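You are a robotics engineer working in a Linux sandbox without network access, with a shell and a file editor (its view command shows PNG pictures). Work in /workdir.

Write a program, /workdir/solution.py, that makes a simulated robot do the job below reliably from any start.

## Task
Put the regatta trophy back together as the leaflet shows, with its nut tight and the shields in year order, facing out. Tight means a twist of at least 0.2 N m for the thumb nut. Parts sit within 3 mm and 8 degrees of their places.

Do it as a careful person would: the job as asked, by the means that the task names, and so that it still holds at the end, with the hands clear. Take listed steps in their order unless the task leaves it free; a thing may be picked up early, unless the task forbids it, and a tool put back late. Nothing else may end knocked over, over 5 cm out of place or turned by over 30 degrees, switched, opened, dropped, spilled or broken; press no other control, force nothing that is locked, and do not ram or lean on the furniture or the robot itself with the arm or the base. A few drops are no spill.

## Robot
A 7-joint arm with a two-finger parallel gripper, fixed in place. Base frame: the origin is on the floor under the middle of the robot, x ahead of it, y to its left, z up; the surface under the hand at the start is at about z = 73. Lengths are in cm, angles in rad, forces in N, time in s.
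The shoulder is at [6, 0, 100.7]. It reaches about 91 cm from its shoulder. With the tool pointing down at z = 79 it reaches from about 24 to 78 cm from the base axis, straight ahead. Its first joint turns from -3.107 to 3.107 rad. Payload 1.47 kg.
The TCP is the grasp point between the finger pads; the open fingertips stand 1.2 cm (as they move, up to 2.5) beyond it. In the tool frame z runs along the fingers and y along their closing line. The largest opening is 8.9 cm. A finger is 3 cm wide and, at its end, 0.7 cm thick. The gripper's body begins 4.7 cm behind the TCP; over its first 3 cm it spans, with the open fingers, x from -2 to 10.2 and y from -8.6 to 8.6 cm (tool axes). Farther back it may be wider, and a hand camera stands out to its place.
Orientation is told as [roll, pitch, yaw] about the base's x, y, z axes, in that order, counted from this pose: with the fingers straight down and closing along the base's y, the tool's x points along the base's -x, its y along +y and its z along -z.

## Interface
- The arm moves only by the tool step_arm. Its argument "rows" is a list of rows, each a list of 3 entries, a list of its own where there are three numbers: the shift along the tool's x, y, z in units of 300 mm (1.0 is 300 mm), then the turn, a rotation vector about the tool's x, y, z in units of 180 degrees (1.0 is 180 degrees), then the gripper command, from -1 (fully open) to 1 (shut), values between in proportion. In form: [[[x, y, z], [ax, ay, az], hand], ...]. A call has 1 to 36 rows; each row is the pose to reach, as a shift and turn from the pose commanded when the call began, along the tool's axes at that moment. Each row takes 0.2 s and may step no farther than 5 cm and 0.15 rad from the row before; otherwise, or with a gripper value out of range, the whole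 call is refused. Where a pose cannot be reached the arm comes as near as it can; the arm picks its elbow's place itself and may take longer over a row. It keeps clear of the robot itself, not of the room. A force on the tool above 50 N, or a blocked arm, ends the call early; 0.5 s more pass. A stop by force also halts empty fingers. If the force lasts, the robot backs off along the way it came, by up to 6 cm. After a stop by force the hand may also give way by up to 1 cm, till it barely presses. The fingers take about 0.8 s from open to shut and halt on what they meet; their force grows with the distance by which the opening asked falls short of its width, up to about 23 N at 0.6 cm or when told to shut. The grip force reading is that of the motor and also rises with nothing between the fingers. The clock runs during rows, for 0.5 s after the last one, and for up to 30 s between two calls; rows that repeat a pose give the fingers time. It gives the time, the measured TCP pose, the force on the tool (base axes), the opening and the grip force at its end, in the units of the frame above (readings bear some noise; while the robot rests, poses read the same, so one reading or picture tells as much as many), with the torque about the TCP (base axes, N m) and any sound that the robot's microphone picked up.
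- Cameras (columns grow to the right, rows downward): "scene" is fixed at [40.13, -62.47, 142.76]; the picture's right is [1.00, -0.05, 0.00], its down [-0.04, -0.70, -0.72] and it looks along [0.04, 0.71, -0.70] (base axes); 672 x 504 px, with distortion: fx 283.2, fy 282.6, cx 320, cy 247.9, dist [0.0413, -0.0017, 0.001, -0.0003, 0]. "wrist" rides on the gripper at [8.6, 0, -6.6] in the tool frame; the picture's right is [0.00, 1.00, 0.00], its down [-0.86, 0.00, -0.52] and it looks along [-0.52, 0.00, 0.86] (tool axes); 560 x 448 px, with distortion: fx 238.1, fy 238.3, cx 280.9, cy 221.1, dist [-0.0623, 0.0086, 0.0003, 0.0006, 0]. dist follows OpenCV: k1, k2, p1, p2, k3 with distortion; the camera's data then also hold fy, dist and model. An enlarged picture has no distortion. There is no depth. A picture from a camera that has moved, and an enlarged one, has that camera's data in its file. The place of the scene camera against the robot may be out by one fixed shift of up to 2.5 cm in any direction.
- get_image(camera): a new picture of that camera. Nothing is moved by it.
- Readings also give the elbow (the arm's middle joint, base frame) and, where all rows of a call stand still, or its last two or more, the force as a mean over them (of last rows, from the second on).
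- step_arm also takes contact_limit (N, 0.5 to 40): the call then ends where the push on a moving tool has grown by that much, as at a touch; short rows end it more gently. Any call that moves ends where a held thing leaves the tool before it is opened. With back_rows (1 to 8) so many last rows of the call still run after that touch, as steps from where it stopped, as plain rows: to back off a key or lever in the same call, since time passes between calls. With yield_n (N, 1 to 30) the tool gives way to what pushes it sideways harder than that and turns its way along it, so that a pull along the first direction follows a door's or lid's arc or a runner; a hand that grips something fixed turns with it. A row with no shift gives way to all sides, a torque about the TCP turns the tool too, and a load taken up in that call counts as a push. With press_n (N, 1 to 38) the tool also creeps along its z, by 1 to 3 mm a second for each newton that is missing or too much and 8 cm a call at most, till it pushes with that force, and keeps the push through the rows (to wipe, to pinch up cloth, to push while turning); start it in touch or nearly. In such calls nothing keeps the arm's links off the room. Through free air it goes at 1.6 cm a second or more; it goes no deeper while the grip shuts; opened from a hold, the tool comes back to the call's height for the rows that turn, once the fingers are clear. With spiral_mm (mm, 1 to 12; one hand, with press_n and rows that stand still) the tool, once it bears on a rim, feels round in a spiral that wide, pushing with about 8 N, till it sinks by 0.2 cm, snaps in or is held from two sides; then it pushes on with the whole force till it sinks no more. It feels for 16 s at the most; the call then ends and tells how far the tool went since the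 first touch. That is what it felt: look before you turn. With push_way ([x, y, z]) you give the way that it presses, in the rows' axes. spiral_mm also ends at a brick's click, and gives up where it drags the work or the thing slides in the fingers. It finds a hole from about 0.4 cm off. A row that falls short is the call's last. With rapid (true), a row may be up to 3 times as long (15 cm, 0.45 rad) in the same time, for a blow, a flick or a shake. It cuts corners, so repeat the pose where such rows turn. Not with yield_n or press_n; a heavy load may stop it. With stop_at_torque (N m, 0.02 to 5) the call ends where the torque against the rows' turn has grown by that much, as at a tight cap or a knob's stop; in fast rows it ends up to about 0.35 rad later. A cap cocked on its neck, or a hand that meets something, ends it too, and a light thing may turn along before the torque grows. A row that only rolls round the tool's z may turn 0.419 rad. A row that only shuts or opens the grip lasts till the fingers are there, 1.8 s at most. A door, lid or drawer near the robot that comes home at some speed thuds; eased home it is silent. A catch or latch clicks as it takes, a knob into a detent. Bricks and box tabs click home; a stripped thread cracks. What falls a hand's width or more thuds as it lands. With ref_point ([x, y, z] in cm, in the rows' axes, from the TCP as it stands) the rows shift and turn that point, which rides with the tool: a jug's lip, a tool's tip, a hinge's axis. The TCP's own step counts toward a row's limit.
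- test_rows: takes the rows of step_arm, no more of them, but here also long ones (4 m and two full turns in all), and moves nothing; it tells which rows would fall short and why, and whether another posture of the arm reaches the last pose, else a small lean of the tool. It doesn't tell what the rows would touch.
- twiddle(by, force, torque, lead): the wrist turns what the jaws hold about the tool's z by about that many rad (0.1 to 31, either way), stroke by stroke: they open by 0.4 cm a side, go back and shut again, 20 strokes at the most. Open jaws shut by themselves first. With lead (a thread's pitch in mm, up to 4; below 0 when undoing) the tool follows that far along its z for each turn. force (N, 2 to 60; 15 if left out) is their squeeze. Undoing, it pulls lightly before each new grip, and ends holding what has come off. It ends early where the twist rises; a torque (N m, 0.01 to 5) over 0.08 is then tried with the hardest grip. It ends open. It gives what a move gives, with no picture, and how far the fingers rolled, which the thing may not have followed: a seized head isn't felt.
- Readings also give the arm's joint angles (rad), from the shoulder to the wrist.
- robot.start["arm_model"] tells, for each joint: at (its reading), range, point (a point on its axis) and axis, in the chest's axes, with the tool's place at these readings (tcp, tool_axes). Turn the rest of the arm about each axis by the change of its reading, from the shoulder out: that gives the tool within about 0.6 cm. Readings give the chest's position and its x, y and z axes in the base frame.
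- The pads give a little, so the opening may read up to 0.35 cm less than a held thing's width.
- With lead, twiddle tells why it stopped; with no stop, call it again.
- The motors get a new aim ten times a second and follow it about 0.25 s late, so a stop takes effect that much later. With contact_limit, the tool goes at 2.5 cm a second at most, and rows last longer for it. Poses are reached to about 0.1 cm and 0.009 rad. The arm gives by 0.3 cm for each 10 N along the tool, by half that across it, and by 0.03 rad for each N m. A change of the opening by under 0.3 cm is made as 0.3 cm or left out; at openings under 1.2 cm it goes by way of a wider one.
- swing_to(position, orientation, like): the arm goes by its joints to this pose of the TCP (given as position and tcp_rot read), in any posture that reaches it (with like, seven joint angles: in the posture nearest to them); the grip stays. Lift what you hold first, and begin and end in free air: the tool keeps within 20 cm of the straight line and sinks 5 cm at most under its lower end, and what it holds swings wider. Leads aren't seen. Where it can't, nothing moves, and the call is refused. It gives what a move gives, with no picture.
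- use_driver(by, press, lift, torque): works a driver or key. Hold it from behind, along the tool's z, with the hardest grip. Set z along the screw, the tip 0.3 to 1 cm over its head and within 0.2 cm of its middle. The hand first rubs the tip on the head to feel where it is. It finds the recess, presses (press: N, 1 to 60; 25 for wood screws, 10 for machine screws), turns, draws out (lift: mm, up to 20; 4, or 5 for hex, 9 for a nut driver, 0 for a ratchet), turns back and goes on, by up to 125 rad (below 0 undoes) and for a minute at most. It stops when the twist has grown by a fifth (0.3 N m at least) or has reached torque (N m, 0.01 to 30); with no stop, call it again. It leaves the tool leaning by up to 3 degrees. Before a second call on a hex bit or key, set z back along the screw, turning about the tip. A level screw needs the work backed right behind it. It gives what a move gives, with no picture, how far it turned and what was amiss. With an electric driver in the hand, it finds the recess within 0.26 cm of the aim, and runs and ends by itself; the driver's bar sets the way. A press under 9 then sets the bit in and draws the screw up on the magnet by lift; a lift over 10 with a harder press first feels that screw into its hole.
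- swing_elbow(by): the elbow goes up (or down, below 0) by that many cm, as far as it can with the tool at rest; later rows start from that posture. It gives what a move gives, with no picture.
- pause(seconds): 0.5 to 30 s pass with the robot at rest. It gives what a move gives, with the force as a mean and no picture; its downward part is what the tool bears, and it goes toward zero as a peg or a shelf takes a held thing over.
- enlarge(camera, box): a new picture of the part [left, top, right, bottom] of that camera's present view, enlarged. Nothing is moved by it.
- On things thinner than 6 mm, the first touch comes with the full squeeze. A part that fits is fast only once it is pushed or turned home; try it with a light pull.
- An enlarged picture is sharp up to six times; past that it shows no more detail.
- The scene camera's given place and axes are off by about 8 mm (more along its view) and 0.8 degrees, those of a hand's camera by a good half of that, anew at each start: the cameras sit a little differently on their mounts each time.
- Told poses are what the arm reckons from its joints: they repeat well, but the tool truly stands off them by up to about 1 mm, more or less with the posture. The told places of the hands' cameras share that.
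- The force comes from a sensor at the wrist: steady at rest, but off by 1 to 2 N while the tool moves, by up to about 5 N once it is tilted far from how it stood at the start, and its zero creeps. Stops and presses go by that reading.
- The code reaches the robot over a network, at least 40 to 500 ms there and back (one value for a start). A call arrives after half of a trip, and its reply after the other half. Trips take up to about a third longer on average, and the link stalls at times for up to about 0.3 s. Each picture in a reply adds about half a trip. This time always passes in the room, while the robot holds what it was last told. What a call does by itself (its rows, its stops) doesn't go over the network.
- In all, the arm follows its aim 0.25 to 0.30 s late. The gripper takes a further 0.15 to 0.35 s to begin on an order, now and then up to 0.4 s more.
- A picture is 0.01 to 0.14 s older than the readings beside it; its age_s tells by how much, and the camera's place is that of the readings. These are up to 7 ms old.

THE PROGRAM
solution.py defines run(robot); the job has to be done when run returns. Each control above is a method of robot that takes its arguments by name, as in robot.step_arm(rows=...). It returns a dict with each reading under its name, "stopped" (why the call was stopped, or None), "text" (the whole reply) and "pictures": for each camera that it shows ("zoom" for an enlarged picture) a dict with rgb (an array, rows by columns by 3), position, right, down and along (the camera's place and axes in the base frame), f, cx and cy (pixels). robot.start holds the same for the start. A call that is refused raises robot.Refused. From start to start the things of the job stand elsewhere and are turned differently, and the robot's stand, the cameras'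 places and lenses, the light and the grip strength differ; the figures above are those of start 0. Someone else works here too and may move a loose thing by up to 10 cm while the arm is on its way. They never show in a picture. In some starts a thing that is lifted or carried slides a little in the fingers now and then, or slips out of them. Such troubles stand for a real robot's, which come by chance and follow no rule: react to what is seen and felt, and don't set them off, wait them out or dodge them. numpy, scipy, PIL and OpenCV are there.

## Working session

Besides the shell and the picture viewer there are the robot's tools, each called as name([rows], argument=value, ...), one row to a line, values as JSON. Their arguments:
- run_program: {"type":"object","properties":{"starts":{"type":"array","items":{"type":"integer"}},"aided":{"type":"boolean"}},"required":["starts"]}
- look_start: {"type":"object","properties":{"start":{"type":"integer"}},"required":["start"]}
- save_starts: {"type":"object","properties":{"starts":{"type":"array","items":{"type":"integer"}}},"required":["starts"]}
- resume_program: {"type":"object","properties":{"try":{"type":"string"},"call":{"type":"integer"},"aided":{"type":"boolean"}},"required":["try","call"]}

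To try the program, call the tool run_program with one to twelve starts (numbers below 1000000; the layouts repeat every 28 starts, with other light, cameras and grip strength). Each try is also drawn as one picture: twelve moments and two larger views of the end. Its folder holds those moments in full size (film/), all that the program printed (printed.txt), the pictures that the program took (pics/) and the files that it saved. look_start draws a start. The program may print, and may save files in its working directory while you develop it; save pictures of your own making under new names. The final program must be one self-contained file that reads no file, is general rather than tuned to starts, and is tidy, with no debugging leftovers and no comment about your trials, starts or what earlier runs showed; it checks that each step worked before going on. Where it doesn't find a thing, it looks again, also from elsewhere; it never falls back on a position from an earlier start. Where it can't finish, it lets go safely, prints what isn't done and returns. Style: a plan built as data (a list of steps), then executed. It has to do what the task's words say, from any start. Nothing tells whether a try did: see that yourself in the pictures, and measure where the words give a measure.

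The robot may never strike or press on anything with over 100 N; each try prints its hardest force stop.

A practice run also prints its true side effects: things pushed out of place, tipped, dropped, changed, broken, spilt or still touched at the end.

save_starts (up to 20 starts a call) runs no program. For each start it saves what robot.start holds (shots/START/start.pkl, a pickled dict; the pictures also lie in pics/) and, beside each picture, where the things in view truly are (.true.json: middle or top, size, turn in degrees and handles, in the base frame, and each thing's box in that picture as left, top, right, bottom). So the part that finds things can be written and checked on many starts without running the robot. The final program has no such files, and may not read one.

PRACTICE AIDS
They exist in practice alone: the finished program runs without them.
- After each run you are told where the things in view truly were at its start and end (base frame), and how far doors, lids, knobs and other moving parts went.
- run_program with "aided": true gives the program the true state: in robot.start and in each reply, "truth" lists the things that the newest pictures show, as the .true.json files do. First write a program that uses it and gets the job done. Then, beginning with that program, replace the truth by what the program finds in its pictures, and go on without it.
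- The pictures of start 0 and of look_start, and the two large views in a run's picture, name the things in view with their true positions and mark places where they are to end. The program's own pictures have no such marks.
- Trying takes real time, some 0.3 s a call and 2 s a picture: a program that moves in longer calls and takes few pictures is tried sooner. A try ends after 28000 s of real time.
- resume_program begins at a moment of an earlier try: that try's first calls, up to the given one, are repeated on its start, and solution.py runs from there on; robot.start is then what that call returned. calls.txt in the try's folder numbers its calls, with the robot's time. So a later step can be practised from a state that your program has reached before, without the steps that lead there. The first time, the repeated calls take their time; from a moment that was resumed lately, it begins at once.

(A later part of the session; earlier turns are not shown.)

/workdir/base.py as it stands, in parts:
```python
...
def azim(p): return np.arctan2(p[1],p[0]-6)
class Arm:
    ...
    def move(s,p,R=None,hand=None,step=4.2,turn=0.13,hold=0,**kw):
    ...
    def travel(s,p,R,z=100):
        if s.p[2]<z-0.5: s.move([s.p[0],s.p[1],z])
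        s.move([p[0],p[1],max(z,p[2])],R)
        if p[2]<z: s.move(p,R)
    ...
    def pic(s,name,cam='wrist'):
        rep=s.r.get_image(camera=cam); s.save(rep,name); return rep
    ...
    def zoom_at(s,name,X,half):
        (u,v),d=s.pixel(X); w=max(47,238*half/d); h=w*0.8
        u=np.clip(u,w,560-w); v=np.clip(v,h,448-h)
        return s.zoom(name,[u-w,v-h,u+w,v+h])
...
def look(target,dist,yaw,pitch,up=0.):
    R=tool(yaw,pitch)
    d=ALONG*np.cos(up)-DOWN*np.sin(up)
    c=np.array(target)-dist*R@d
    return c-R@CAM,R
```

View /workdir/tmp/m.png

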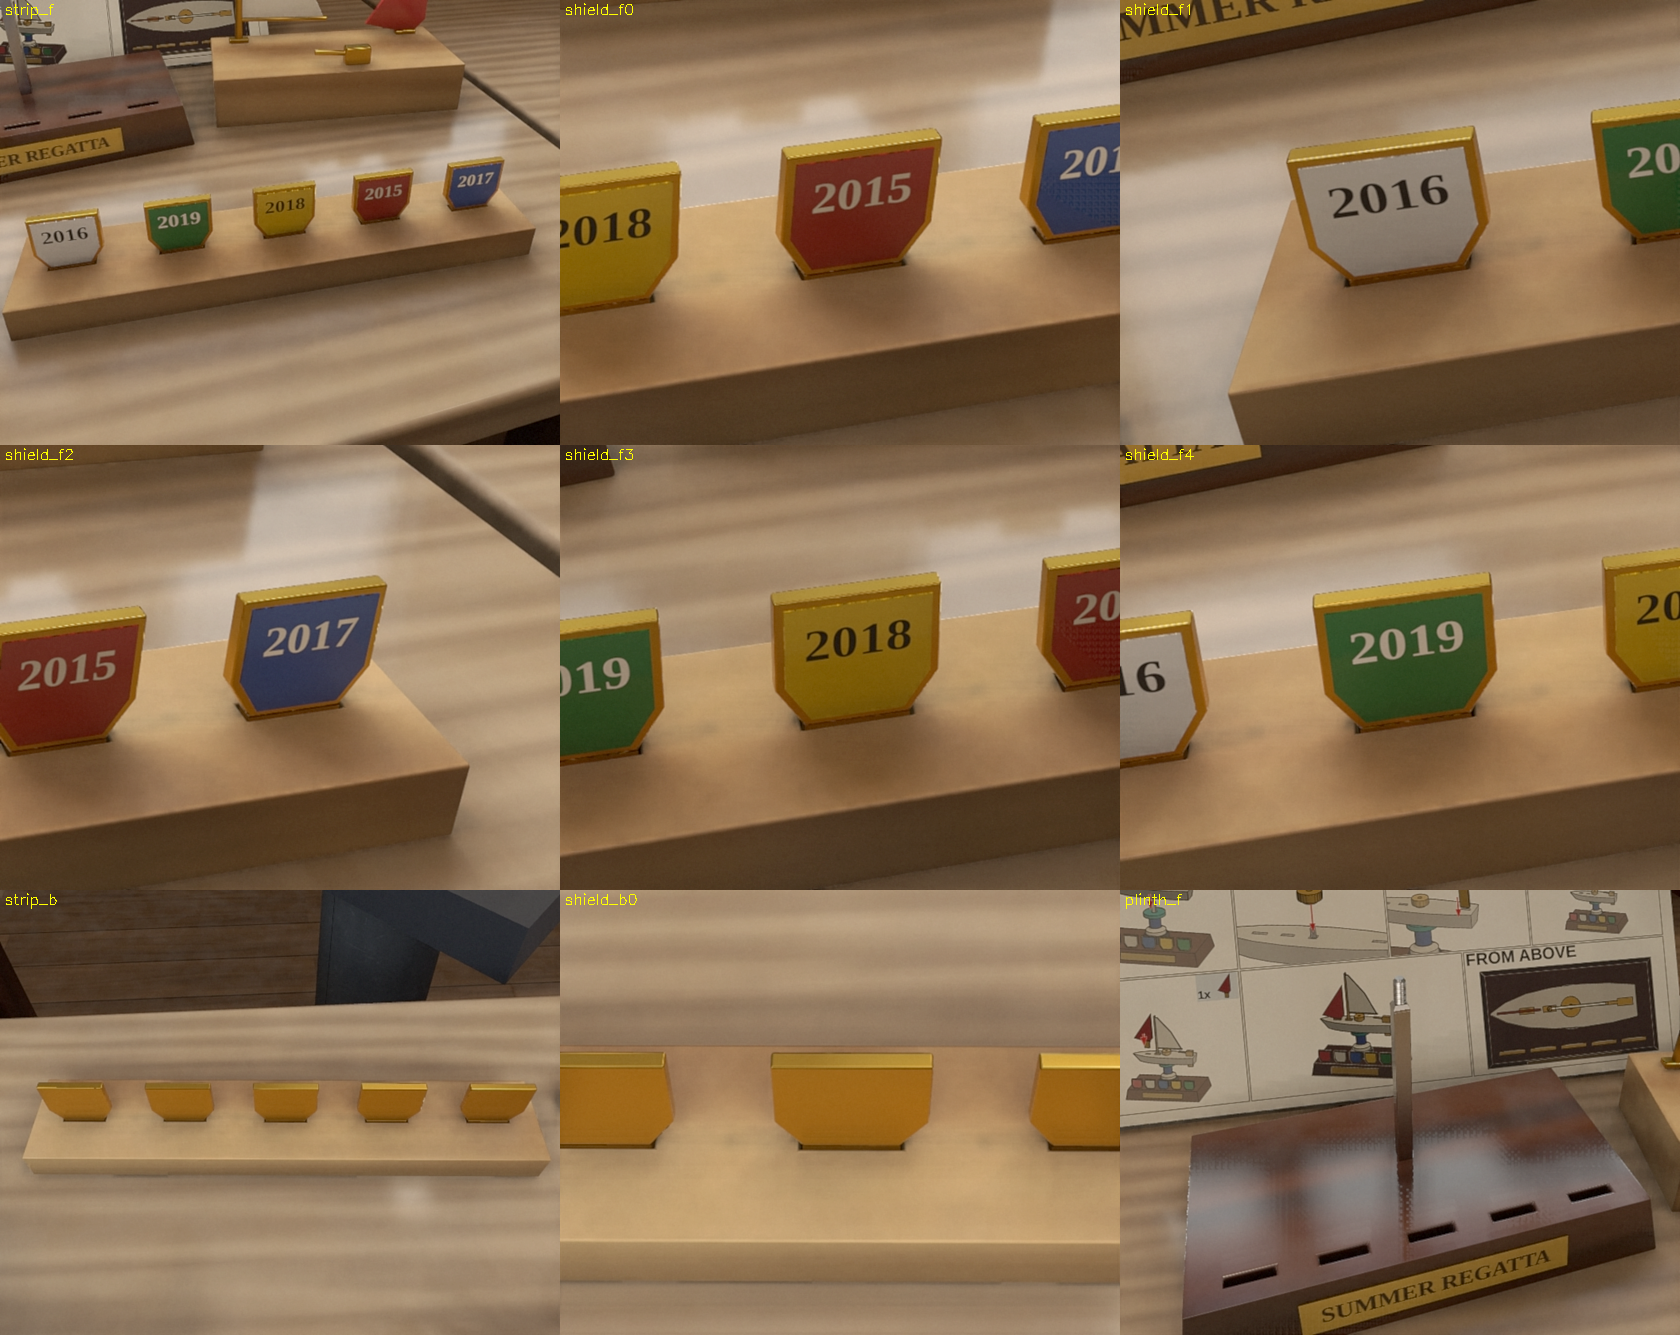

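View /workdir/tmp/m2.png

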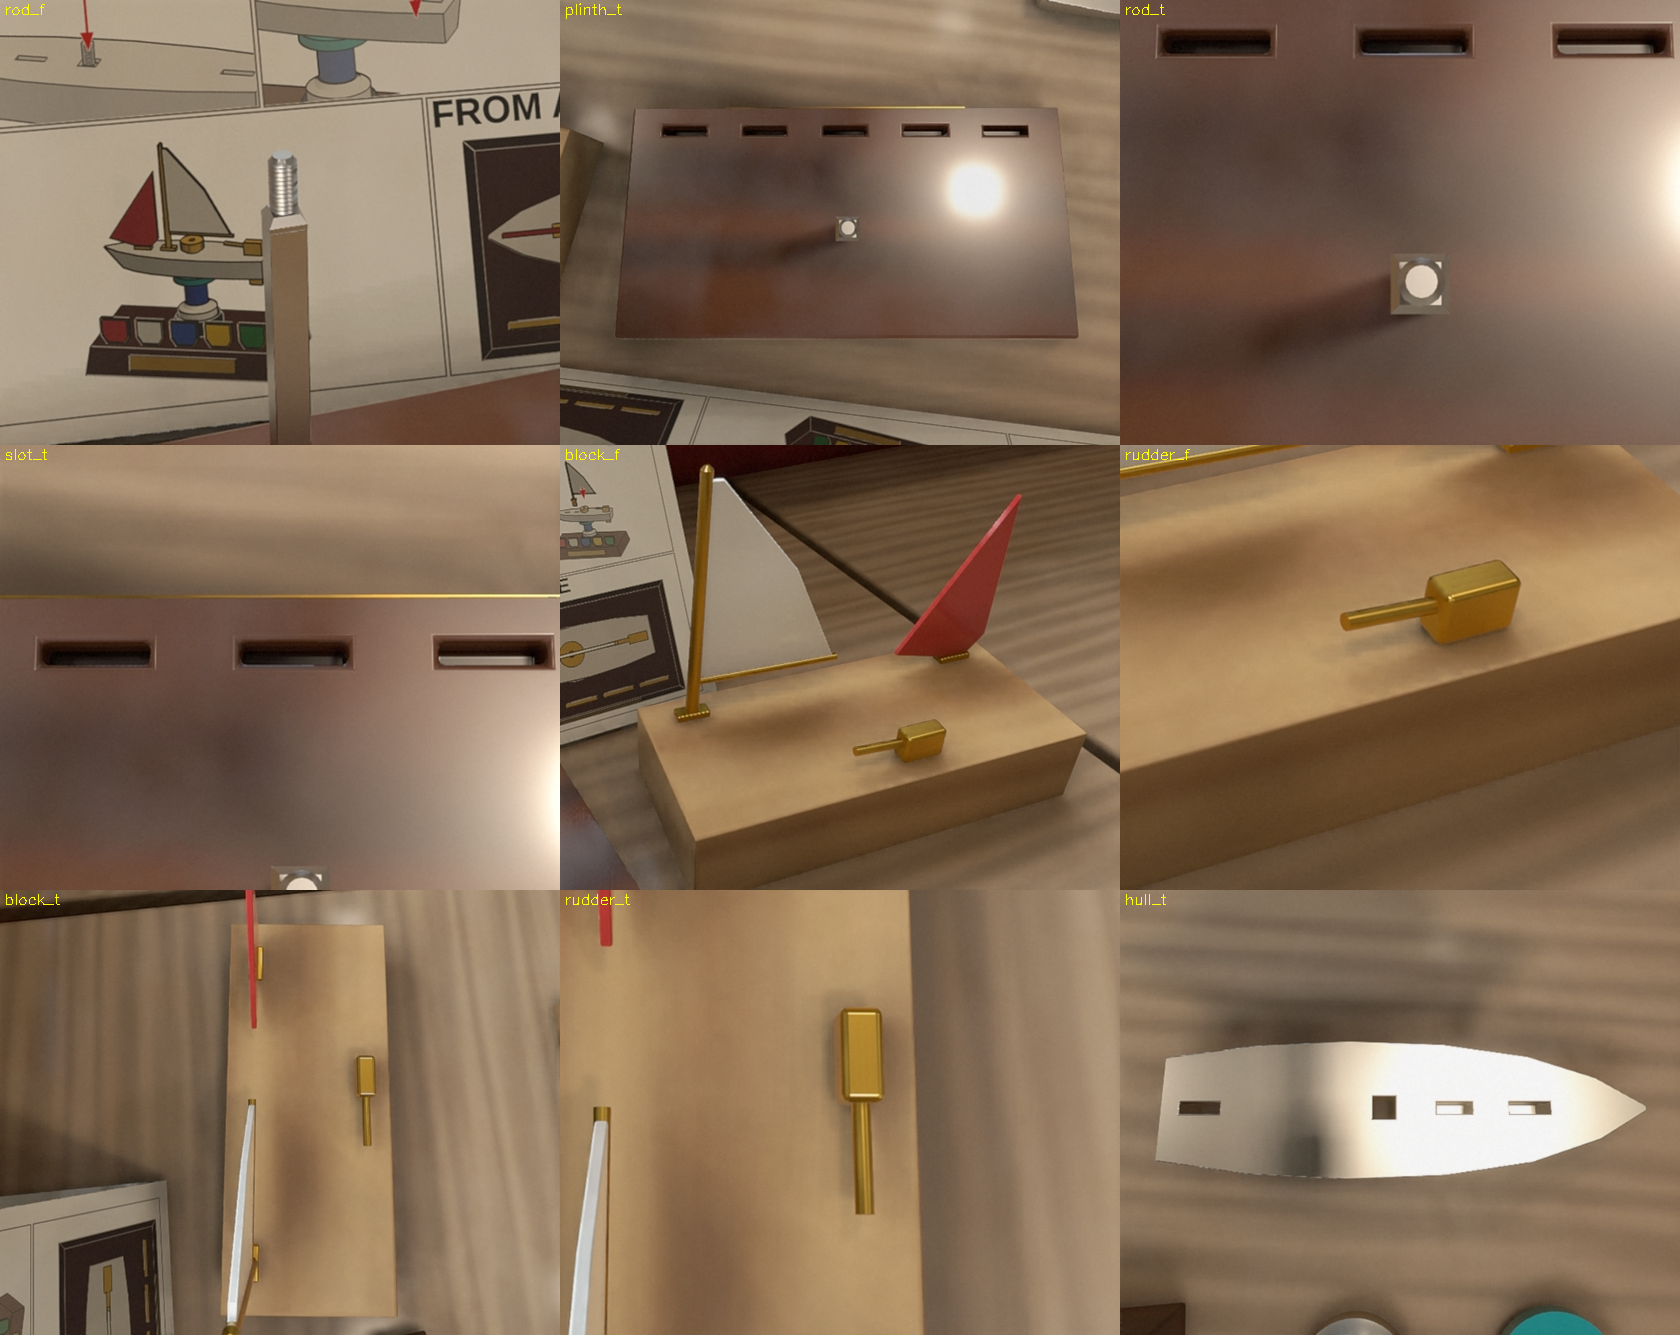

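View /workdir/tmp/m3.png

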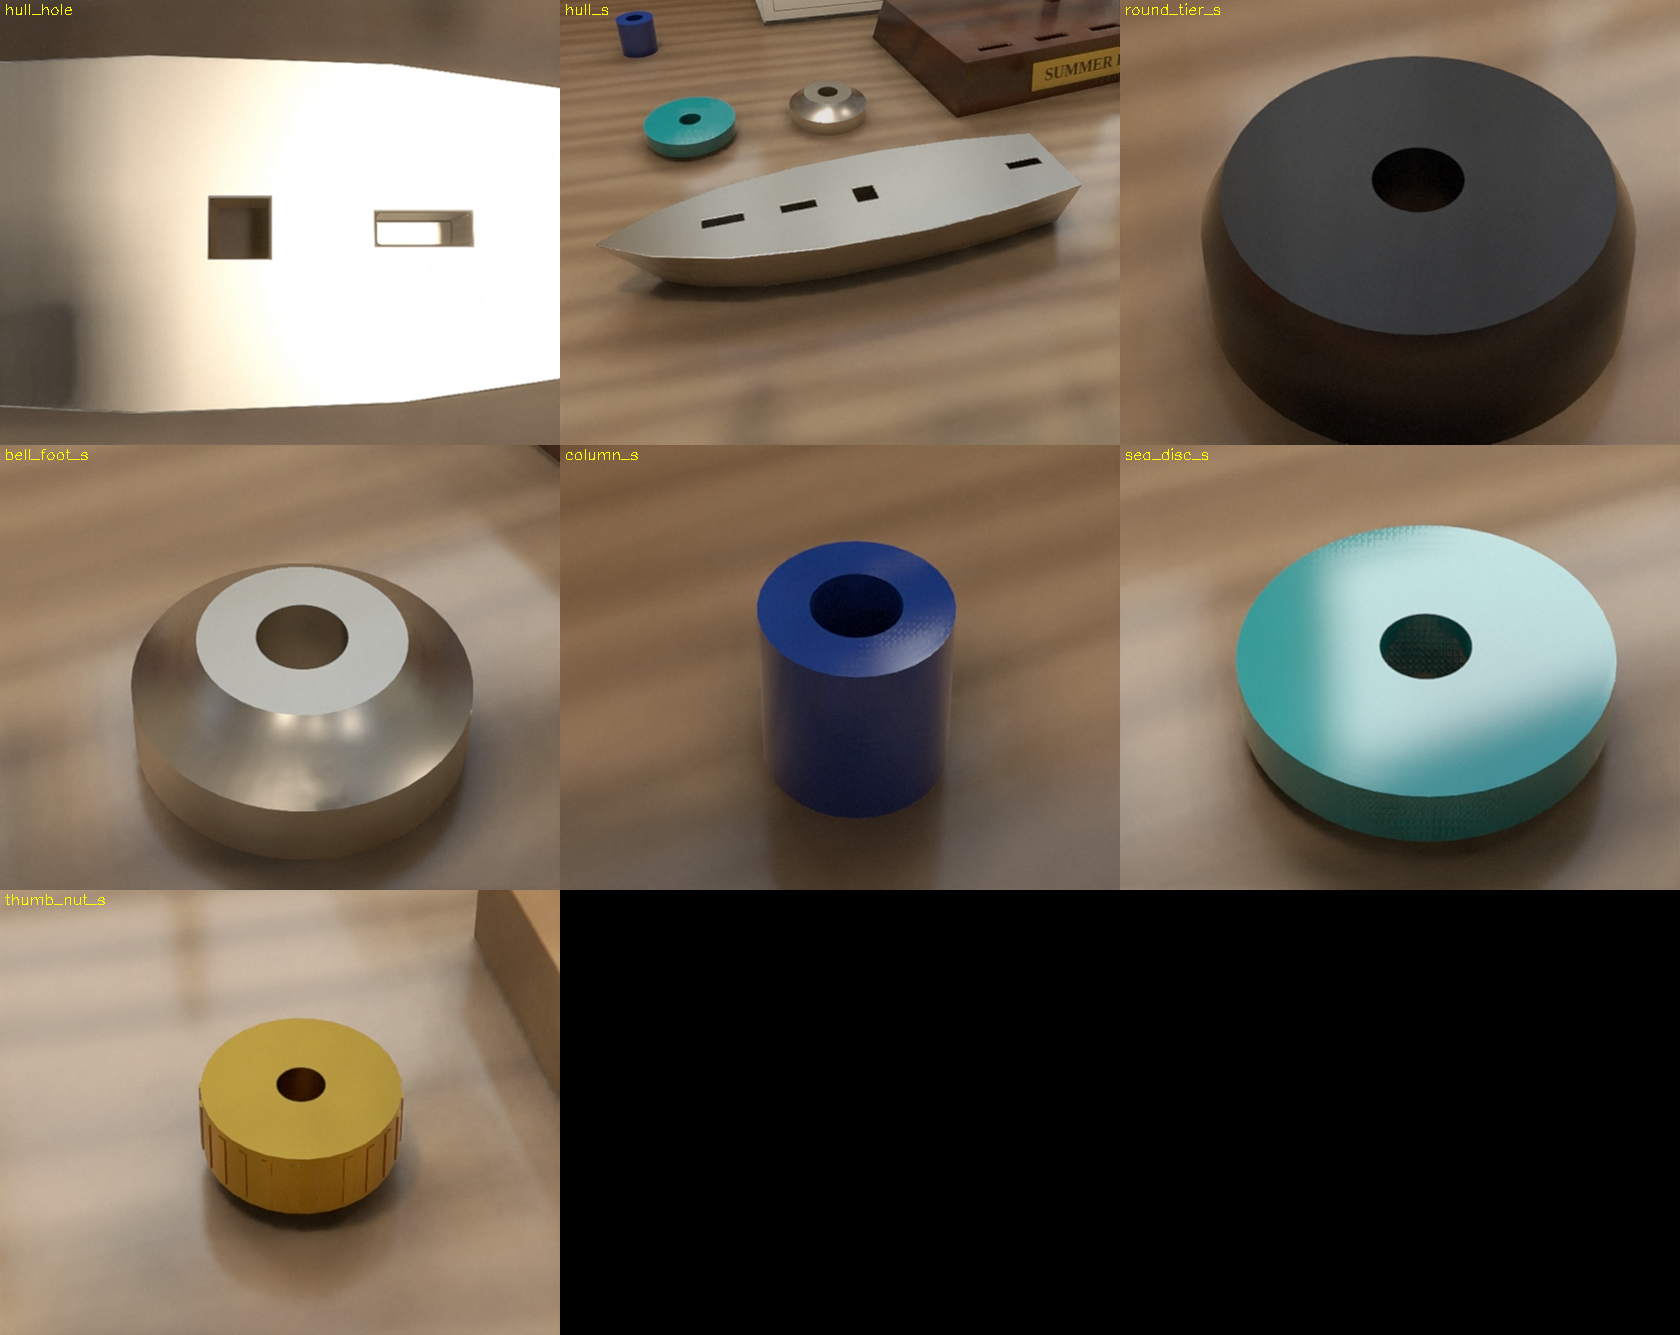

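```bash
cd /workdir; cat base.py > solution.py; cat >> solution.py <<'E'
def run(robot):
    a=Arm(robot)
    T={}
    def take(rep):
        for t in rep.get('truth') or []:
            T.setdefault(t['name'],{})[tuple(t['centre'])]=t
    take(robot.start)
    g=lambda n:list(T[n].values())[0]
    def view(name,X,half,dist,yaw,pitch,up=0.2):
        p,R=look(X,dist,yaw,pitch,up)
        a.travel(p,R,104); a.move(p,R,hold=2)
        take(a.pic(name+'_w'))
        take(a.zoom_at(name,X,half))
    a.move(a.p+[0,0,max(1,106-a.p[2])])
    pl=np.array(g('trophy plinth')['centre'])
    sh=np.array([t['centre'] for t in T['year shield'].values()]).mean(0)
    sy=np.radians(g('year shield')['yaw'])
    d=g('jib sail')['centre']
    az=azim(pl)
    view('plinth',pl-[0,0,4],20,42,az-0.3,0.1,0.1)
    if 'leaflet' in T:
        L=g('leaflet'); print(L)
        view('leaf',np.array(L['centre']),20,42,np.radians(L['yaw']+90)-0.15,-0.2,0.1)
    view('strip',sh,16,34,sy+np.pi/2-0.1,0.0,0.0)
    print([ (t['centre'],t['yaw']) for t in T['year shield'].values()])
    for n in ('shield strip','sail block','leaflet'):
        if n in T: print(g(n))
E
```

```text
(no output)
```

run_program(starts=[1,2,4,8,10,11,17,23], aided=true)

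```text
start 1: the program ran to its end; ended at 28 s after 16 calls; force stops 0; side effects: none; picture: runs/006_start1/film.png
truly, at the start (base frame, cm): trophy plinth middle [47.5, 42.7, 80.2], turned 148.0 degrees; round tier middle [16.7, 68.0, 73.9], turned 62.0 degrees; bell foot middle [33.1, 34.8, 73.8], turned -81.0 degrees; column middle [20.6, 61.7, 74.3], turned -116.0 degrees; sea disc middle [31.0, 60.9, 73.6], turned -163.0 degrees; boat hull middle [18.9, 45.3, 74.3], turned -61.0 degrees; mainsail middle [70.3, 30.8, 83.0], turned -43.0 degrees; jib sail middle [78.4, 23.2, 81.3], turned -43.0 degrees; rudder middle [69.4, 23.4, 76.2], turned -43.0 degrees; year shield middle [51.5, 15.2, 76.0], turned -34.0 degrees; year shield middle [37.7, 24.7, 76.0], turned -34.0 degrees; year shield middle [56.1, 12.0, 76.0], turned -34.0 degrees; year shield middle [46.9, 18.3, 76.0], turned -34.0 degrees; year shield middle [42.3, 21.5, 76.0], turned -34.0 degrees; thumb nut middle [28.9, 27.2, 73.7], turned -10.0 degrees; shield strip middle [46.9, 18.3, 74.0], turned -34.0 degrees
truly, at the end (base frame, cm): trophy plinth middle [47.5, 42.7, 80.2], turned 148.0 degrees; round tier middle [16.7, 68.0, 73.9], turned 62.0 degrees; bell foot middle [33.1, 34.8, 73.8], turned -81.0 degrees; column middle [20.6, 61.7, 74.3], turned -116.0 degrees; sea disc middle [31.0, 60.9, 73.6], turned -163.0 degrees; boat hull middle [18.9, 45.3, 74.3], turned -61.0 degrees; mainsail middle [70.3, 30.8, 83.0], turned -43.0 degrees; jib sail middle [78.4, 23.2, 81.3], turned -43.0 degrees; rudder middle [69.4, 23.4, 76.2], turned -43.0 degrees; year shield middle [51.5, 15.2, 76.0], turned -34.0 degrees; year shield middle [37.7, 24.7, 76.0], turned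 -34.0 degrees; year shield middle [56.1, 12.0, 76.0], turned -34.0 degrees; year shield middle [46.9, 18.3, 76.0], turned -34.0 degrees; year shield middle [42.3, 21.5, 76.0], turned -34.0 degrees; thumb nut middle [28.9, 27.2, 73.7], turned -10.0 degrees; shield strip middle [46.9, 18.3, 74.0], turned -34.0 degrees
{'name': 'leaflet', 'centre': [61.5, 59.2, 86.3], 'size': [42.0, 19.3, 26.5], 'yaw': -46.0, 'tilt': 0, 'foot_top_z': [73.0, 99.5]}
short 1.1930008919293442 0.02729073028291788 clock: 9.3
position: [48.26, 49.4, 114.56]
tcp_rot: [0.0, -0.175, 0.607]
ft_force: [0.0, 0.2, -0.2]
wrist_torque: [-0.02, 0.0, 0.0]
width: 8.88
grip_force: 0.1
joint angles: [0.911, 0.813, -0.14, 0.358, 0.065, 1.803, -2.904]
elbow: [21.8, 19.21, 117.08]
out of reach, approached as far as the arm can: row 4 (row 4: the arm is stretched; short by 1.2 cm and 0.017 rad)
joints allow a turn about the tool's z of: [6.109, -0.175]
chest position: [0.0, -0.01, 100.68]
chest axes: [[1.0, 0.0, 0.0], [0.0, 1.0, 0.0], [0.0, 0.0, 1.0]]
short 0.971566068918542 0.019441348364555223 clock: 10.6
position: [48.41, 49.58, 114.6]
tcp_rot: [-0.007, -0.185, 0.609]
ft_force: [-0.2, 0.0, -0.1]
wrist_torque: [0.0, -0.03, -0.01]
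width: 8.88
grip_force: 0.0
joint angles: [0.918, 0.799, -0.143, 0.386, 0.058, 1.782, -2.904]
elbow: [21.5, 19.09, 117.39]
out of reach, approached as far as the arm can: row 1 (row 1: the arm is stretched; short by 1.0 cm and 0.017 rad)
joints allow a turn about the tool's z of: [6.109, -0.175]
chest position: [0.0, -0.01, 100.68]
chest axes: [[1.0, 0.0, 0.0], [0.0, 1.0, 0.0], [0.0, 0.0, 1.0]]
[([51.5, 15.2, 76.0], -34.0), ([37.7, 24.7, 76.0], -34.0), ([56.1, 12.0, 76.0], -34.0), ([46.9, 18.3, 76.0], -34.0), ([42.3, 21.5, 76.0], -34.0)]
{'name': 'shield strip', 'centre': [46.9, 18.3, 74.0], 'size': [28.0, 5.0, 2.0], 'yaw': -34.0, 'tilt': 0, 'foot_top_z': [73.0, 75.0]}
{'name': 'leaflet', 'centre': [61.5, 59.2, 86.3], 'size': [42.0, 19.3, 26.5], 'yaw': -46.0, 'tilt': 0, 'foot_top_z': [73.0, 99.5]}

start 2: the program ran to its end; ended at 26 s after 16 calls; force stops 0; side effects: none; picture: runs/006_start2/film.png
truly, at the start (base frame, cm): trophy plinth middle [30.6, 49.8, 80.2], turned -52.0 degrees; round tier middle [19.7, 41.7, 73.9], turned -130.0 degrees; bell foot middle [18.2, 70.8, 73.8], turned -133.0 degrees; column middle [12.8, 74.7, 74.3], turned 106.0 degrees; sea disc middle [5.9, 65.6, 73.6], turned -174.0 degrees; boat hull middle [4.7, 51.1, 74.3], turned -59.0 degrees; mainsail middle [46.6, 32.6, 83.0], turned -55.0 degrees; jib sail middle [52.9, 23.5, 81.3], turned -55.0 degrees; rudder middle [44.2, 25.6, 76.2], turned -55.0 degrees; year shield middle [40.2, 18.2, 76.0], turned -45.0 degrees; year shield middle [28.3, 30.2, 76.0], turned -45.0 degrees; year shield middle [44.1, 14.3, 76.0], turned -45.0 degrees; year shield middle [36.2, 22.2, 76.0], turned -45.0 degrees; year shield middle [32.3, 26.2, 76.0], turned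 -45.0 degrees; thumb nut middle [13.0, 56.6, 73.7], turned -99.0 degrees; red lead middle [-13.2, 75.9, 73.3]
truly, at the end (base frame, cm): trophy plinth middle [30.6, 49.8, 80.2], turned -52.0 degrees; round tier middle [19.7, 41.7, 73.9], turned -130.0 degrees; bell foot middle [18.2, 70.8, 73.8], turned -133.0 degrees; column middle [12.8, 74.7, 74.3], turned 106.0 degrees; sea disc middle [5.9, 65.6, 73.6], turned -174.0 degrees; boat hull middle [4.7, 51.1, 74.3], turned -59.0 degrees; mainsail middle [46.6, 32.6, 83.0], turned -55.0 degrees; jib sail middle [52.9, 23.5, 81.3], turned -55.0 degrees; rudder middle [44.2, 25.6, 76.2], turned -55.0 degrees; year shield middle [40.2, 18.2, 76.0], turned -45.0 degrees; year shield middle [28.3, 30.2, 76.0], turned -45.0 degrees; year shield middle [44.1, 14.3, 76.0], turned -45.0 degrees; year shield middle [36.2, 22.2, 76.0], turned -45.0 degrees; year shield middle [32.3, 26.2, 76.0], turned -45.0 degrees; thumb nut middle [13.0, 56.6, 73.7], turned -99.0 degrees; shield strip middle [36.2, 22.2, 74.0], turned -45.0 degrees
{'name': 'leaflet', 'centre': [49.6, 60.6, 86.3], 'size': [42.0, 19.3, 26.5], 'yaw': -47.0, 'tilt': 0, 'foot_top_z': [73.0, 99.5]}
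[([40.2, 18.2, 76.0], -45.0), ([28.3, 30.2, 76.0], -45.0), ([44.1, 14.3, 76.0], -45.0), ([36.2, 22.2, 76.0], -45.0), ([32.3, 26.2, 76.0], -45.0)]
{'name': 'shield strip', 'centre': [36.2, 22.2, 74.0], 'size': [28.0, 5.0, 2.0], 'yaw': -45.0, 'tilt': 0, 'foot_top_z': [73.0, 75.0]}
{'name': 'leaflet', 'centre': [49.6, 60.6, 86.3], 'size': [42.0, 19.3, 26.5], 'yaw': -47.0, 'tilt': 0, 'foot_top_z': [73.0, 99.5]}

start 4: the program ran to its end; ended at 20 s after 12 calls; force stops 0; side effects: none; picture: runs/006_start4/film.png
truly, at the start (base frame, cm): trophy plinth middle [44.6, 43.5, 80.2], turned 44.0 degrees; round tier middle [28.3, 44.5, 73.9], turned 91.0 degrees; bell foot middle [14.6, 68.8, 73.8], turned -178.0 degrees; column middle [39.0, 60.7, 74.3], turned 68.0 degrees; sea disc middle [14.8, 45.0, 73.6], turned 159.0 degrees; boat hull middle [16.2, 55.1, 74.3], turned 133.0 degrees; mainsail middle [53.9, 30.7, 83.0], turned -29.0 degrees; jib sail middle [63.7, 25.3, 81.3], turned -29.0 degrees; rudder middle [54.9, 23.3, 76.2], turned -29.0 degrees; year shield middle [43.2, 21.0, 76.0], turned -40.0 degrees; year shield middle [30.3, 31.8, 76.0], turned -40.0 degrees; year shield middle [47.5, 17.4, 76.0], turned -40.0 degrees; year shield middle [38.9, 24.6, 76.0], turned -40.0 degrees; year shield middle [34.6, 28.2, 76.0], turned -40.0 degrees; thumb nut middle [27.4, 57.4, 73.7], turned -124.0 degrees; shield strip middle [38.9, 24.6, 74.0], turned -40.0 degrees
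truly, at the end (base frame, cm): trophy plinth middle [44.6, 43.5, 80.2], turned 44.0 degrees; round tier middle [28.3, 44.5, 73.9], turned 91.0 degrees; bell foot middle [14.6, 68.8, 73.8], turned -178.0 degrees; column middle [39.0, 60.7, 74.3], turned 68.0 degrees; sea disc middle [14.8, 45.0, 73.6], turned 159.0 degrees; boat hull middle [16.2, 55.1, 74.3], turned 133.0 degrees; mainsail middle [53.9, 30.7, 83.0], turned -29.0 degrees; jib sail middle [63.7, 25.3, 81.3], turned -29.0 degrees; rudder middle [54.9, 23.3, 76.2], turned -29.0 degrees; year shield middle [43.2, 21.0, 76.0], turned -40.0 degrees; year shield middle [30.3, 31.8, 76.0], turned -40.0 degrees; year shield middle [47.5, 17.4, 76.0], turned -40.0 degrees; year shield middle [38.9, 24.6, 76.0], turned -40.0 degrees; year shield middle [34.6, 28.2, 76.0], turned -40.0 degrees; thumb nut middle [27.4, 57.4, 73.7], turned -124.0 degrees; shield strip middle [38.9, 24.6, 74.0], turned -40.0 degrees
[([43.2, 21.0, 76.0], -40.0), ([30.3, 31.8, 76.0], -40.0), ([47.5, 17.4, 76.0], -40.0), ([38.9, 24.6, 76.0], -40.0), ([34.6, 28.2, 76.0], -40.0)]
{'name': 'shield strip', 'centre': [38.9, 24.6, 74.0], 'size': [28.0, 5.0, 2.0], 'yaw': -40.0, 'tilt': 0, 'foot_top_z': [73.0, 75.0]}

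start 8: the program ran to its end; ended at 27 s after 16 calls; force stops 0; side effects: none; picture: runs/006_start8/film.png
truly, at the start (base frame, cm): trophy plinth middle [63.4, 22.0, 80.2], turned -42.0 degrees; round tier middle [40.8, 28.0, 73.9], turned 115.0 degrees; bell foot middle [52.1, 40.8, 73.8], turned 137.0 degrees; column middle [47.9, 57.7, 74.3], turned -162.0 degrees; sea disc middle [27.6, 42.4, 73.6], turned -51.0 degrees; boat hull middle [31.4, 23.2, 74.3], turned -49.0 degrees; mainsail middle [76.8, 4.4, 83.0], turned -27.0 degrees; jib sail middle [86.6, -0.7, 81.3], turned -27.0 degrees; rudder middle [77.9, -3.0, 76.2], turned -27.0 degrees; year shield middle [60.5, -4.0, 76.0], turned -49.0 degrees; year shield middle [49.5, 8.6, 76.0], turned -49.0 degrees; year shield middle [64.2, -8.2, 76.0], turned -49.0 degrees; year shield middle [56.8, 0.2, 76.0], turned -49.0 degrees; year shield middle [53.2, 4.4, 76.0], turned -49.0 degrees; thumb nut middle [47.4, 20.2, 73.7], turned 161.0 degrees; shield strip middle [56.8, 0.2, 74.0], turned -49.0 degrees
truly, at the end (base frame, cm): trophy plinth middle [63.4, 22.0, 80.2], turned -42.0 degrees; round tier middle [40.8, 28.0, 73.9], turned 115.0 degrees; bell foot middle [52.1, 40.8, 73.8], turned 137.0 degrees; column middle [47.9, 57.7, 74.3], turned -162.0 degrees; sea disc middle [27.6, 42.4, 73.6], turned -51.0 degrees; boat hull middle [31.4, 23.2, 74.3], turned -49.0 degrees; mainsail middle [76.8, 4.4, 83.0], turned -27.0 degrees; jib sail middle [86.6, -0.7, 81.3], turned -27.0 degrees; rudder middle [77.9, -3.0, 76.2], turned -27.0 degrees; year shield middle [60.5, -4.0, 76.0], turned -49.0 degrees; year shield middle [49.5, 8.6, 76.0], turned -49.0 degrees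; year shield middle [64.2, -8.2, 76.0], turned -49.0 degrees; year shield middle [56.8, 0.2, 76.0], turned -49.0 degrees; year shield middle [53.2, 4.4, 76.0], turned -49.0 degrees; thumb nut middle [47.4, 20.2, 73.7], turned 161.0 degrees; shield strip middle [56.8, 0.2, 74.0], turned -49.0 degrees
{'name': 'leaflet', 'centre': [76.8, 37.2, 86.3], 'size': [42.0, 19.3, 26.5], 'yaw': -45.0, 'tilt': 0, 'foot_top_z': [73.0, 99.5]}
short 2.0331769464139167 0.10209210330287452 clock: 8.8
position: [63.1, 26.9, 113.98]
tcp_rot: [0.005, -0.155, 0.543]
ft_force: [-0.4, 0.2, -0.1]
wrist_torque: [-0.04, -0.08, -0.01]
width: 8.88
grip_force: 0.1
joint angles: [3.065, -0.873, -1.663, 0.764, -1.026, 1.847, -2.913]
elbow: [29.1, 3.51, 119.19]
out of reach, approached as far as the arm can: row 5 (row 5: joint 1 at its end (1 is at the shoulder); short by 2.0 cm and 0.105 rad)
joints allow a turn about the tool's z of: [5.934, -0.175]
chest position: [-0.0, -0.01, 100.72]
chest axes: [[1.0, 0.0, 0.0], [0.0, 1.0, 0.0], [0.0, 0.0, 1.0]]
short 1.757373901983864 0.0823980980203225 clock: 9.9
position: [63.25, 27.02, 114.19]
tcp_rot: [0.002, -0.166, 0.56]
ft_force: [-0.4, 0.2, 0.2]
wrist_torque: [-0.03, -0.07, -0.01]
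width: 8.88
grip_force: 0.1
joint angles: [3.061, -0.871, -1.66, 0.77, -1.03, 1.836, -2.93]
elbow: [29.09, 3.41, 119.21]
out of reach, approached as far as the arm can: row 1 (row 1: joint 1 at its end (1 is at the shoulder); short by 1.7 cm and 0.087 rad)
joints allow a turn about the tool's z of: [5.934, -0.175]
chest position: [-0.0, -0.01, 100.72]
chest axes: [[1.0, 0.0, 0.0], [0.0, 1.0, 0.0], [0.0, 0.0, 1.0]]
[([60.5, -4.0, 76.0], -49.0), ([49.5, 8.6, 76.0], -49.0), ([64.2, -8.2, 76.0], -49.0), ([56.8, 0.2, 76.0], -49.0), ([53.2, 4.4, 76.0], -49.0)]
{'name': 'shield strip', 'centre': [56.8, 0.2, 74.0], 'size': [28.0, 5.0, 2.0], 'yaw': -49.0, 'tilt': 0, 'foot_top_z': [73.0, 75.0]}
{'name': 'leaflet', 'centre': [76.8, 37.2, 86.3], 'size': [42.0, 19.3, 26.5], 'yaw': -45.0, 'tilt': 0, 'foot_top_z': [73.0, 99.5]}

start 10: the program ran to its end; ended at 12 s after 14 calls; force stops 0; side effects: none; picture: runs/006_start10/film.png
truly, at the start (base frame, cm): trophy plinth middle [60.3, -22.0, 80.2], turned 79.0 degrees; round tier middle [52.4, -1.1, 73.9], turned 84.0 degrees; bell foot middle [63.9, -4.2, 73.8], turned -36.0 degrees; column middle [77.5, 6.3, 74.3], turned 141.0 degrees; sea disc middle [57.6, 14.4, 73.6], turned -8.0 degrees; boat hull middle [40.8, -6.4, 74.3], turned -101.0 degrees; mainsail middle [61.4, -50.0, 83.0], turned -64.0 degrees; jib sail middle [66.3, -60.0, 81.3], turned -64.0 degrees; rudder middle [57.9, -56.5, 76.2], turned -64.0 degrees; year shield middle [38.9, -47.4, 76.0], turned -96.0 degrees; year shield middle [40.6, -30.6, 76.0], turned -96.0 degrees; year shield middle [38.3, -52.9, 76.0], turned -96.0 degrees; year shield middle [39.4, -41.8, 76.0], turned -96.0 degrees; year shield middle [40.0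, -36.2, 76.0], turned -96.0 degrees; thumb nut middle [72.0, 0.1, 73.7], turned 104.0 degrees; red plug middle [56.0, 22.2, 73.6], turned -90.0 degrees
truly, at the end (base frame, cm): trophy plinth middle [60.3, -22.0, 80.2], turned 79.0 degrees; round tier middle [52.4, -1.1, 73.9], turned 84.0 degrees; bell foot middle [63.9, -4.2, 73.8], turned -36.0 degrees; column middle [77.5, 6.3, 74.3], turned 141.0 degrees; sea disc middle [57.6, 14.4, 73.6], turned -8.0 degrees; boat hull middle [40.8, -6.4, 74.3], turned -101.0 degrees; mainsail middle [61.4, -50.0, 83.0], turned -64.0 degrees; jib sail middle [66.3, -60.0, 81.3], turned -64.0 degrees; rudder middle [57.9, -56.5, 76.2], turned -64.0 degrees; year shield middle [38.9, -47.4, 76.0], turned -96.0 degrees; year shield middle [40.6, -30.6, 76.0], turned -96.0 degrees; year shield middle [38.3, -52.9, 76.0], turned -96.0 degrees; year shield middle [39.4, -41.8, 76.0], turned -96.0 degrees; year shield middle [40.0, -36.2, 76.0], turned -96.0 degrees; thumb nut middle [72.0, 0.1, 73.7], turned 104.0 degrees; shield strip middle [39.4, -41.8, 74.0], turned -96.0 degrees
{'name': 'leaflet', 'centre': [80.6, -28.0, 86.3], 'size': [42.0, 19.3, 26.5], 'yaw': -90.0, 'tilt': 0, 'foot_top_z': [73.0, 99.5]}
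short 1.171382251726724 0.043694278392767495 clock: 6.1
position: [64.47, -25.05, 114.61]
tcp_rot: [-0.005, -0.183, -0.189]
ft_force: [0.2, -0.2, 0.3]
wrist_torque: [0.03, 0.03, 0.01]
width: 8.89
grip_force: 0.1
joint angles: [-3.063, -0.902, 1.574, 0.744, 1.182, 1.887, 2.585]
elbow: [29.31, -3.41, 118.79]
out of reach, approached as far as the arm can: row 5 (row 5: joint 1 at its end (1 is at the shoulder); short by 1.2 cm and 0.035 rad)
joints allow a turn about the tool's z of: [0.349, -5.585]
chest position: [-0.01, 0.01, 100.71]
chest axes: [[1.0, 0.0, 0.0], [0.0, 1.0, 0.0], [0.0, 0.0, 1.0]]
short 1.1731258427815254 0.043168277742787864 clock: 6.9
position: [64.46, -25.06, 114.61]
tcp_rot: [-0.003, -0.183, -0.189]
ft_force: [0.2, -0.2, 0.3]
wrist_torque: [0.03, 0.04, 0.01]
width: 8.89
grip_force: 0.1
joint angles: [-3.063, -0.902, 1.574, 0.745, 1.182, 1.887, 2.587]
elbow: [29.31, -3.41, 118.79]
out of reach, approached as far as the arm can: row 1 (row 1: joint 1 at its end (1 is at the shoulder); short by 1.1 cm and 0.035 rad)
joints allow a turn about the tool's z of: [0.349, -5.585]
chest position: [-0.01, 0.01, 100.71]
chest axes: [[1.0, 0.0, 0.0], [0.0, 1.0, 0.0], [0.0, 0.0, 1.0]]
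[([38.9, -47.4, 76.0], -96.0), ([40.6, -30.6, 76.0], -96.0), ([38.3, -52.9, 76.0], -96.0), ([39.4, -41.8, 76.0], -96.0), ([40.0, -36.2, 76.0], -96.0)]
{'name': 'shield strip', 'centre': [39.4, -41.8, 74.0], 'size': [28.0, 5.0, 2.0], 'yaw': -96.0, 'tilt': 0, 'foot_top_z': [73.0, 75.0]}
{'name': 'leaflet', 'centre': [80.6, -28.0, 86.3], 'size': [42.0, 19.3, 26.5], 'yaw': -90.0, 'tilt': 0, 'foot_top_z': [73.0, 99.5]}

start 11: the program ran to its end; ended at 34 s after 18 calls; force stops 0; side effects: none; picture: runs/006_start11/film.png
truly, at the start (base frame, cm): trophy plinth middle [54.1, 3.9, 80.2], turned -89.0 degrees; round tier middle [42.3, 3.9, 73.9], turned 107.0 degrees; bell foot middle [51.6, 46.8, 73.8], turned 15.0 degrees; column middle [37.9, 42.7, 74.3], turned 151.0 degrees; sea disc middle [51.9, 27.6, 73.6], turned 49.0 degrees; boat hull middle [37.9, 26.8, 74.3], turned 113.0 degrees; mainsail middle [58.4, -17.0, 83.0], turned -81.0 degrees; jib sail middle [60.2, -28.0, 81.3], turned -81.0 degrees; rudder middle [53.2, -22.3, 76.2], turned -81.0 degrees; year shield middle [36.7, -21.7, 76.0], turned -104.0 degrees; year shield middle [40.7, -5.4, 76.0], turned -104.0 degrees; year shield middle [35.4, -27.2, 76.0], turned -104.0 degrees; year shield middle [38.1, -16.3, 76.0], turned -104.0 degrees; year shield middle [39.4, -10.8, 76.0], turned -104.0 degrees; thumb nut middle [31.4, 10.1, 73.7], turned -179.0 degrees; sail block middle [56.1, -21.6, 75.2], turned -81.0 degrees
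truly, at the end (base frame, cm): trophy plinth middle [54.1, 3.9, 80.2], turned -89.0 degrees; round tier middle [42.3, 3.9, 73.9], turned 107.0 degrees; bell foot middle [51.6, 46.8, 73.8], turned 15.0 degrees; column middle [37.9, 42.7, 74.3], turned 151.0 degrees; sea disc middle [51.9, 27.6, 73.6], turned 49.0 degrees; boat hull middle [37.9, 26.8, 74.3], turned 113.0 degrees; mainsail middle [58.4, -17.0, 83.0], turned -81.0 degrees; jib sail middle [60.2, -28.0, 81.3], turned -81.0 degrees; rudder middle [53.2, -22.3, 76.2], turned -81.0 degrees; year shield middle [36.7, -21.7, 76.0], turned -104.0 degrees; year shield middle [40.7, -5.4, 76.0], turned -104.0 degrees; year shield middle [35.4, -27.2, 76.0], turned -104.0 degrees; year shield middle [38.1, -16.3, 76.0], turned -104.0 degrees; year shield middle [39.4, -10.8, 76.0], turned -104.0 degrees; thumb nut middle [31.4, 10.1, 73.7], turned -179.0 degrees; shield strip middle [38.1, -16.3, 74.0], turned -104.0 degrees
{'name': 'leaflet', 'centre': [74.2, 7.5, 86.3], 'size': [42.0, 19.3, 26.5], 'yaw': -89.0, 'tilt': 0, 'foot_top_z': [73.0, 99.5]}
[([36.7, -21.7, 76.0], -104.0), ([40.7, -5.4, 76.0], -104.0), ([35.4, -27.2, 76.0], -104.0), ([38.1, -16.3, 76.0], -104.0), ([39.4, -10.8, 76.0], -104.0)]
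{'name': 'shield strip', 'centre': [38.1, -16.3, 74.0], 'size': [28.0, 5.0, 2.0], 'yaw': -104.0, 'tilt': 0, 'foot_top_z': [73.0, 75.0]}
{'name': 'sail block', 'centre': [56.1, -21.6, 75.2], 'size': [21.0, 9.0, 4.4], 'yaw': -81.0, 'tilt': 0, 'foot_top_z': [73.0, 77.4]}
{'name': 'leaflet', 'centre': [74.2, 7.5, 86.3], 'size': [42.0, 19.3, 26.5], 'yaw': -89.0, 'tilt': 0, 'foot_top_z': [73.0, 99.5]}

start 17: the program ran to its end; ended at 13 s after 14 calls; force stops 0; side effects: none; picture: runs/006_start17/film.png
truly, at the start (base frame, cm): trophy plinth middle [50.7, 44.8, 80.2], turned -46.0 degrees; round tier middle [33.1, 61.6, 73.9], turned 43.0 degrees; bell foot middle [34.8, 39.0, 73.8], turned -175.0 degrees; column middle [29.7, 32.2, 74.3], turned 134.0 degrees; sea disc middle [11.7, 62.5, 73.6], turned 9.0 degrees; boat hull middle [20.5, 46.4, 74.3], turned -58.0 degrees; mainsail middle [64.9, 30.2, 83.0], turned -27.0 degrees; jib sail middle [74.8, 25.2, 81.3], turned -27.0 degrees; rudder middle [66.0, 22.9, 76.2], turned -27.0 degrees; year shield middle [51.0, 17.0, 76.0], turned -59.0 degrees; year shield middle [42.5, 31.4, 76.0], turned -59.0 degrees; year shield middle [53.8, 12.2, 76.0], turned -59.0 degrees; year shield middle [48.2, 21.8, 76.0], turned -59.0 degrees; year shield middle [45.3, 26.6, 76.0], turned -59.0 degrees; thumb nut middle [21.2, 73.3, 73.7], turned -169.0 degrees
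truly, at the end (base frame, cm): trophy plinth middle [50.7, 44.8, 80.2], turned -46.0 degrees; round tier middle [33.1, 61.6, 73.9], turned 43.0 degrees; bell foot middle [34.8, 39.0, 73.8], turned -175.0 degrees; column middle [29.7, 32.2, 74.3], turned 134.0 degrees; sea disc middle [11.7, 62.5, 73.6], turned 9.0 degrees; boat hull middle [20.5, 46.4, 74.3], turned -58.0 degrees; mainsail middle [64.9, 30.2, 83.0], turned -27.0 degrees; jib sail middle [74.8, 25.2, 81.3], turned -27.0 degrees; rudder middle [66.0, 22.9, 76.2], turned -27.0 degrees; year shield middle [51.0, 17.0, 76.0], turned -59.0 degrees; year shield middle [42.5, 31.4, 76.0], turned -59.0 degrees; year shield middle [53.8, 12.2, 76.0], turned -59.0 degrees; year shield middle [48.2, 21.8, 76.0], turned -59.0 degrees; year shield middle [45.3, 26.6, 76.0], turned -59.0 degrees; thumb nut middle [21.2, 73.3, 73.7], turned -169.0 degrees; shield strip middle [48.2, 21.8, 74.0], turned -59.0 degrees
{'name': 'leaflet', 'centre': [62.6, 58.4, 86.3], 'size': [42.0, 19.3, 26.5], 'yaw': -45.0, 'tilt': 0, 'foot_top_z': [73.0, 99.5]}
short 3.3859238048581974 0.0921990751884643 clock: 6.7
position: [48.64, 46.95, 113.12]
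tcp_rot: [0.011, -0.117, 0.595]
ft_force: [-0.5, -0.2, -0.4]
wrist_torque: [0.04, -0.08, -0.02]
width: 8.88
grip_force: 0.0
joint angles: [-1.923, -1.065, 1.189, 0.616, 1.578, 2.08, 3.054]
elbow: [19.09, 21.49, 116.61]
out of reach, approached as far as the arm can: row 3 (row 3: joint 7 at its end (1 is at the shoulder); short by 3.4 cm and 0.087 rad)
joints allow a turn about the tool's z of: [0.0, -6.109]
chest position: [-0.01, -0.0, 100.71]
chest axes: [[1.0, 0.0, 0.0], [0.0, 1.0, 0.0], [0.0, 0.0, 1.0]]
short 2.4962371270934396 0.057349644265248564 clock: 7.5
position: [49.08, 47.58, 113.58]
tcp_rot: [0.007, -0.148, 0.611]
ft_force: [-0.1, 0.2, 0.0]
wrist_torque: [-0.04, -0.01, -0.02]
width: 8.88
grip_force: 0.0
joint angles: [-1.939, -1.058, 1.196, 0.586, 1.588, 2.051, 3.056]
elbow: [19.41, 21.2, 116.8]
out of reach, approached as far as the arm can: row 1 (row 1: joint 7 at its end (1 is at the shoulder); short by 2.5 cm and 0.052 rad)
joints allow a turn about the tool's z of: [0.0, -6.109]
chest position: [-0.02, -0.0, 100.71]
chest axes: [[1.0, 0.0, 0.0001], [0.0, 1.0, 0.0], [-0.0001, 0.0, 1.0]]
[([51.0, 17.0, 76.0], -59.0), ([42.5, 31.4, 76.0], -59.0), ([53.8, 12.2, 76.0], -59.0), ([48.2, 21.8, 76.0], -59.0), ([45.3, 26.6, 76.0], -59.0)]
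{'name': 'shield strip', 'centre': [48.2, 21.8, 74.0], 'size': [28.0, 5.0, 2.0], 'yaw': -59.0, 'tilt': 0, 'foot_top_z': [73.0, 75.0]}
{'name': 'leaflet', 'centre': [62.6, 58.4, 86.3], 'size': [42.0, 19.3, 26.5], 'yaw': -45.0, 'tilt': 0, 'foot_top_z': [73.0, 99.5]}

start 23: the program ran to its end; ended at 31 s after 18 calls; force stops 0; side effects: none; picture: runs/006_start23/film.png
truly, at the start (base frame, cm): trophy plinth middle [52.6, 12.4, 80.2], turned 3.0 degrees; round tier middle [49.0, 25.0, 73.9], turned -9.0 degrees; bell foot middle [57.7, 44.2, 73.8], turned -147.0 degrees; column middle [32.0, 44.0, 74.3], turned -15.0 degrees; sea disc middle [46.0, 36.4, 73.6], turned -103.0 degrees; boat hull middle [34.2, 19.9, 74.3], turned -83.0 degrees; mainsail middle [53.3, -14.9, 83.0], turned -102.0 degrees; jib sail middle [51.0, -25.8, 81.3], turned -102.0 degrees; rudder middle [46.5, -18.0, 76.2], turned -102.0 degrees; year shield middle [35.1, -20.2, 76.0], turned -90.0 degrees; year shield middle [35.1, -3.4, 76.0], turned -90.0 degrees; year shield middle [35.1, -25.8, 76.0], turned -90.0 degrees; year shield middle [35.1, -14.6, 76.0], turned -90.0 degrees; year shield middle [35.1, -9.0, 76.0], turned -90.0 degrees; thumb nut middle [56.6, 28.1, 73.7], turned 156.0 degrees; sail block middle [49.5, -18.4, 75.2], turned -102.0 degrees
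truly, at the end (base frame, cm): trophy plinth middle [52.6, 12.4, 80.2], turned 3.0 degrees; round tier middle [49.0, 25.0, 73.9], turned -9.0 degrees; bell foot middle [57.7, 44.2, 73.8], turned -147.0 degrees; column middle [32.0, 44.0, 74.3], turned -15.0 degrees; sea disc middle [46.0, 36.4, 73.6], turned -103.0 degrees; boat hull middle [34.2, 19.9, 74.3], turned -83.0 degrees; mainsail middle [53.3, -14.9, 83.0], turned -102.0 degrees; jib sail middle [51.0, -25.8, 81.3], turned -102.0 degrees; rudder middle [46.5, -18.0, 76.2], turned -102.0 degrees; year shield middle [35.1, -20.2, 76.0], turned -90.0 degrees; year shield middle [35.1, -3.4, 76.0], turned -90.0 degrees; year shield middle [35.1, -25.8, 76.0], turned -90.0 degrees; year shield middle [35.1, -14.6, 76.0], turned -90.0 degrees; year shield middle [35.1, -9.0, 76.0], turned -90.0 degrees; thumb nut middle [56.6, 28.1, 73.7], turned 156.0 degrees; shield strip middle [35.1, -14.6, 74.0], turned -90.0 degrees
{'name': 'leaflet', 'centre': [75.6, 7.0, 86.3], 'size': [42.0, 19.3, 26.5], 'yaw': -90.0, 'tilt': 0, 'foot_top_z': [73.0, 99.5]}
[([35.1, -20.2, 76.0], -90.0), ([35.1, -3.4, 76.0], -90.0), ([35.1, -25.8, 76.0], -90.0), ([35.1, -14.6, 76.0], -90.0), ([35.1, -9.0, 76.0], -90.0)]
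{'name': 'shield strip', 'centre': [35.1, -14.6, 74.0], 'size': [28.0, 5.0, 2.0], 'yaw': -90.0, 'tilt': 0, 'foot_top_z': [73.0, 75.0]}
{'name': 'sail block', 'centre': [49.5, -18.4, 75.2], 'size': [21.0, 9.0, 4.4], 'yaw': -102.0, 'tilt': 0, 'foot_top_z': [73.0, 77.4]}
{'name': 'leaflet', 'centre': [75.6, 7.0, 86.3], 'size': [42.0, 19.3, 26.5], 'yaw': -90.0, 'tilt': 0, 'foot_top_z': [73.0, 99.5]}
```

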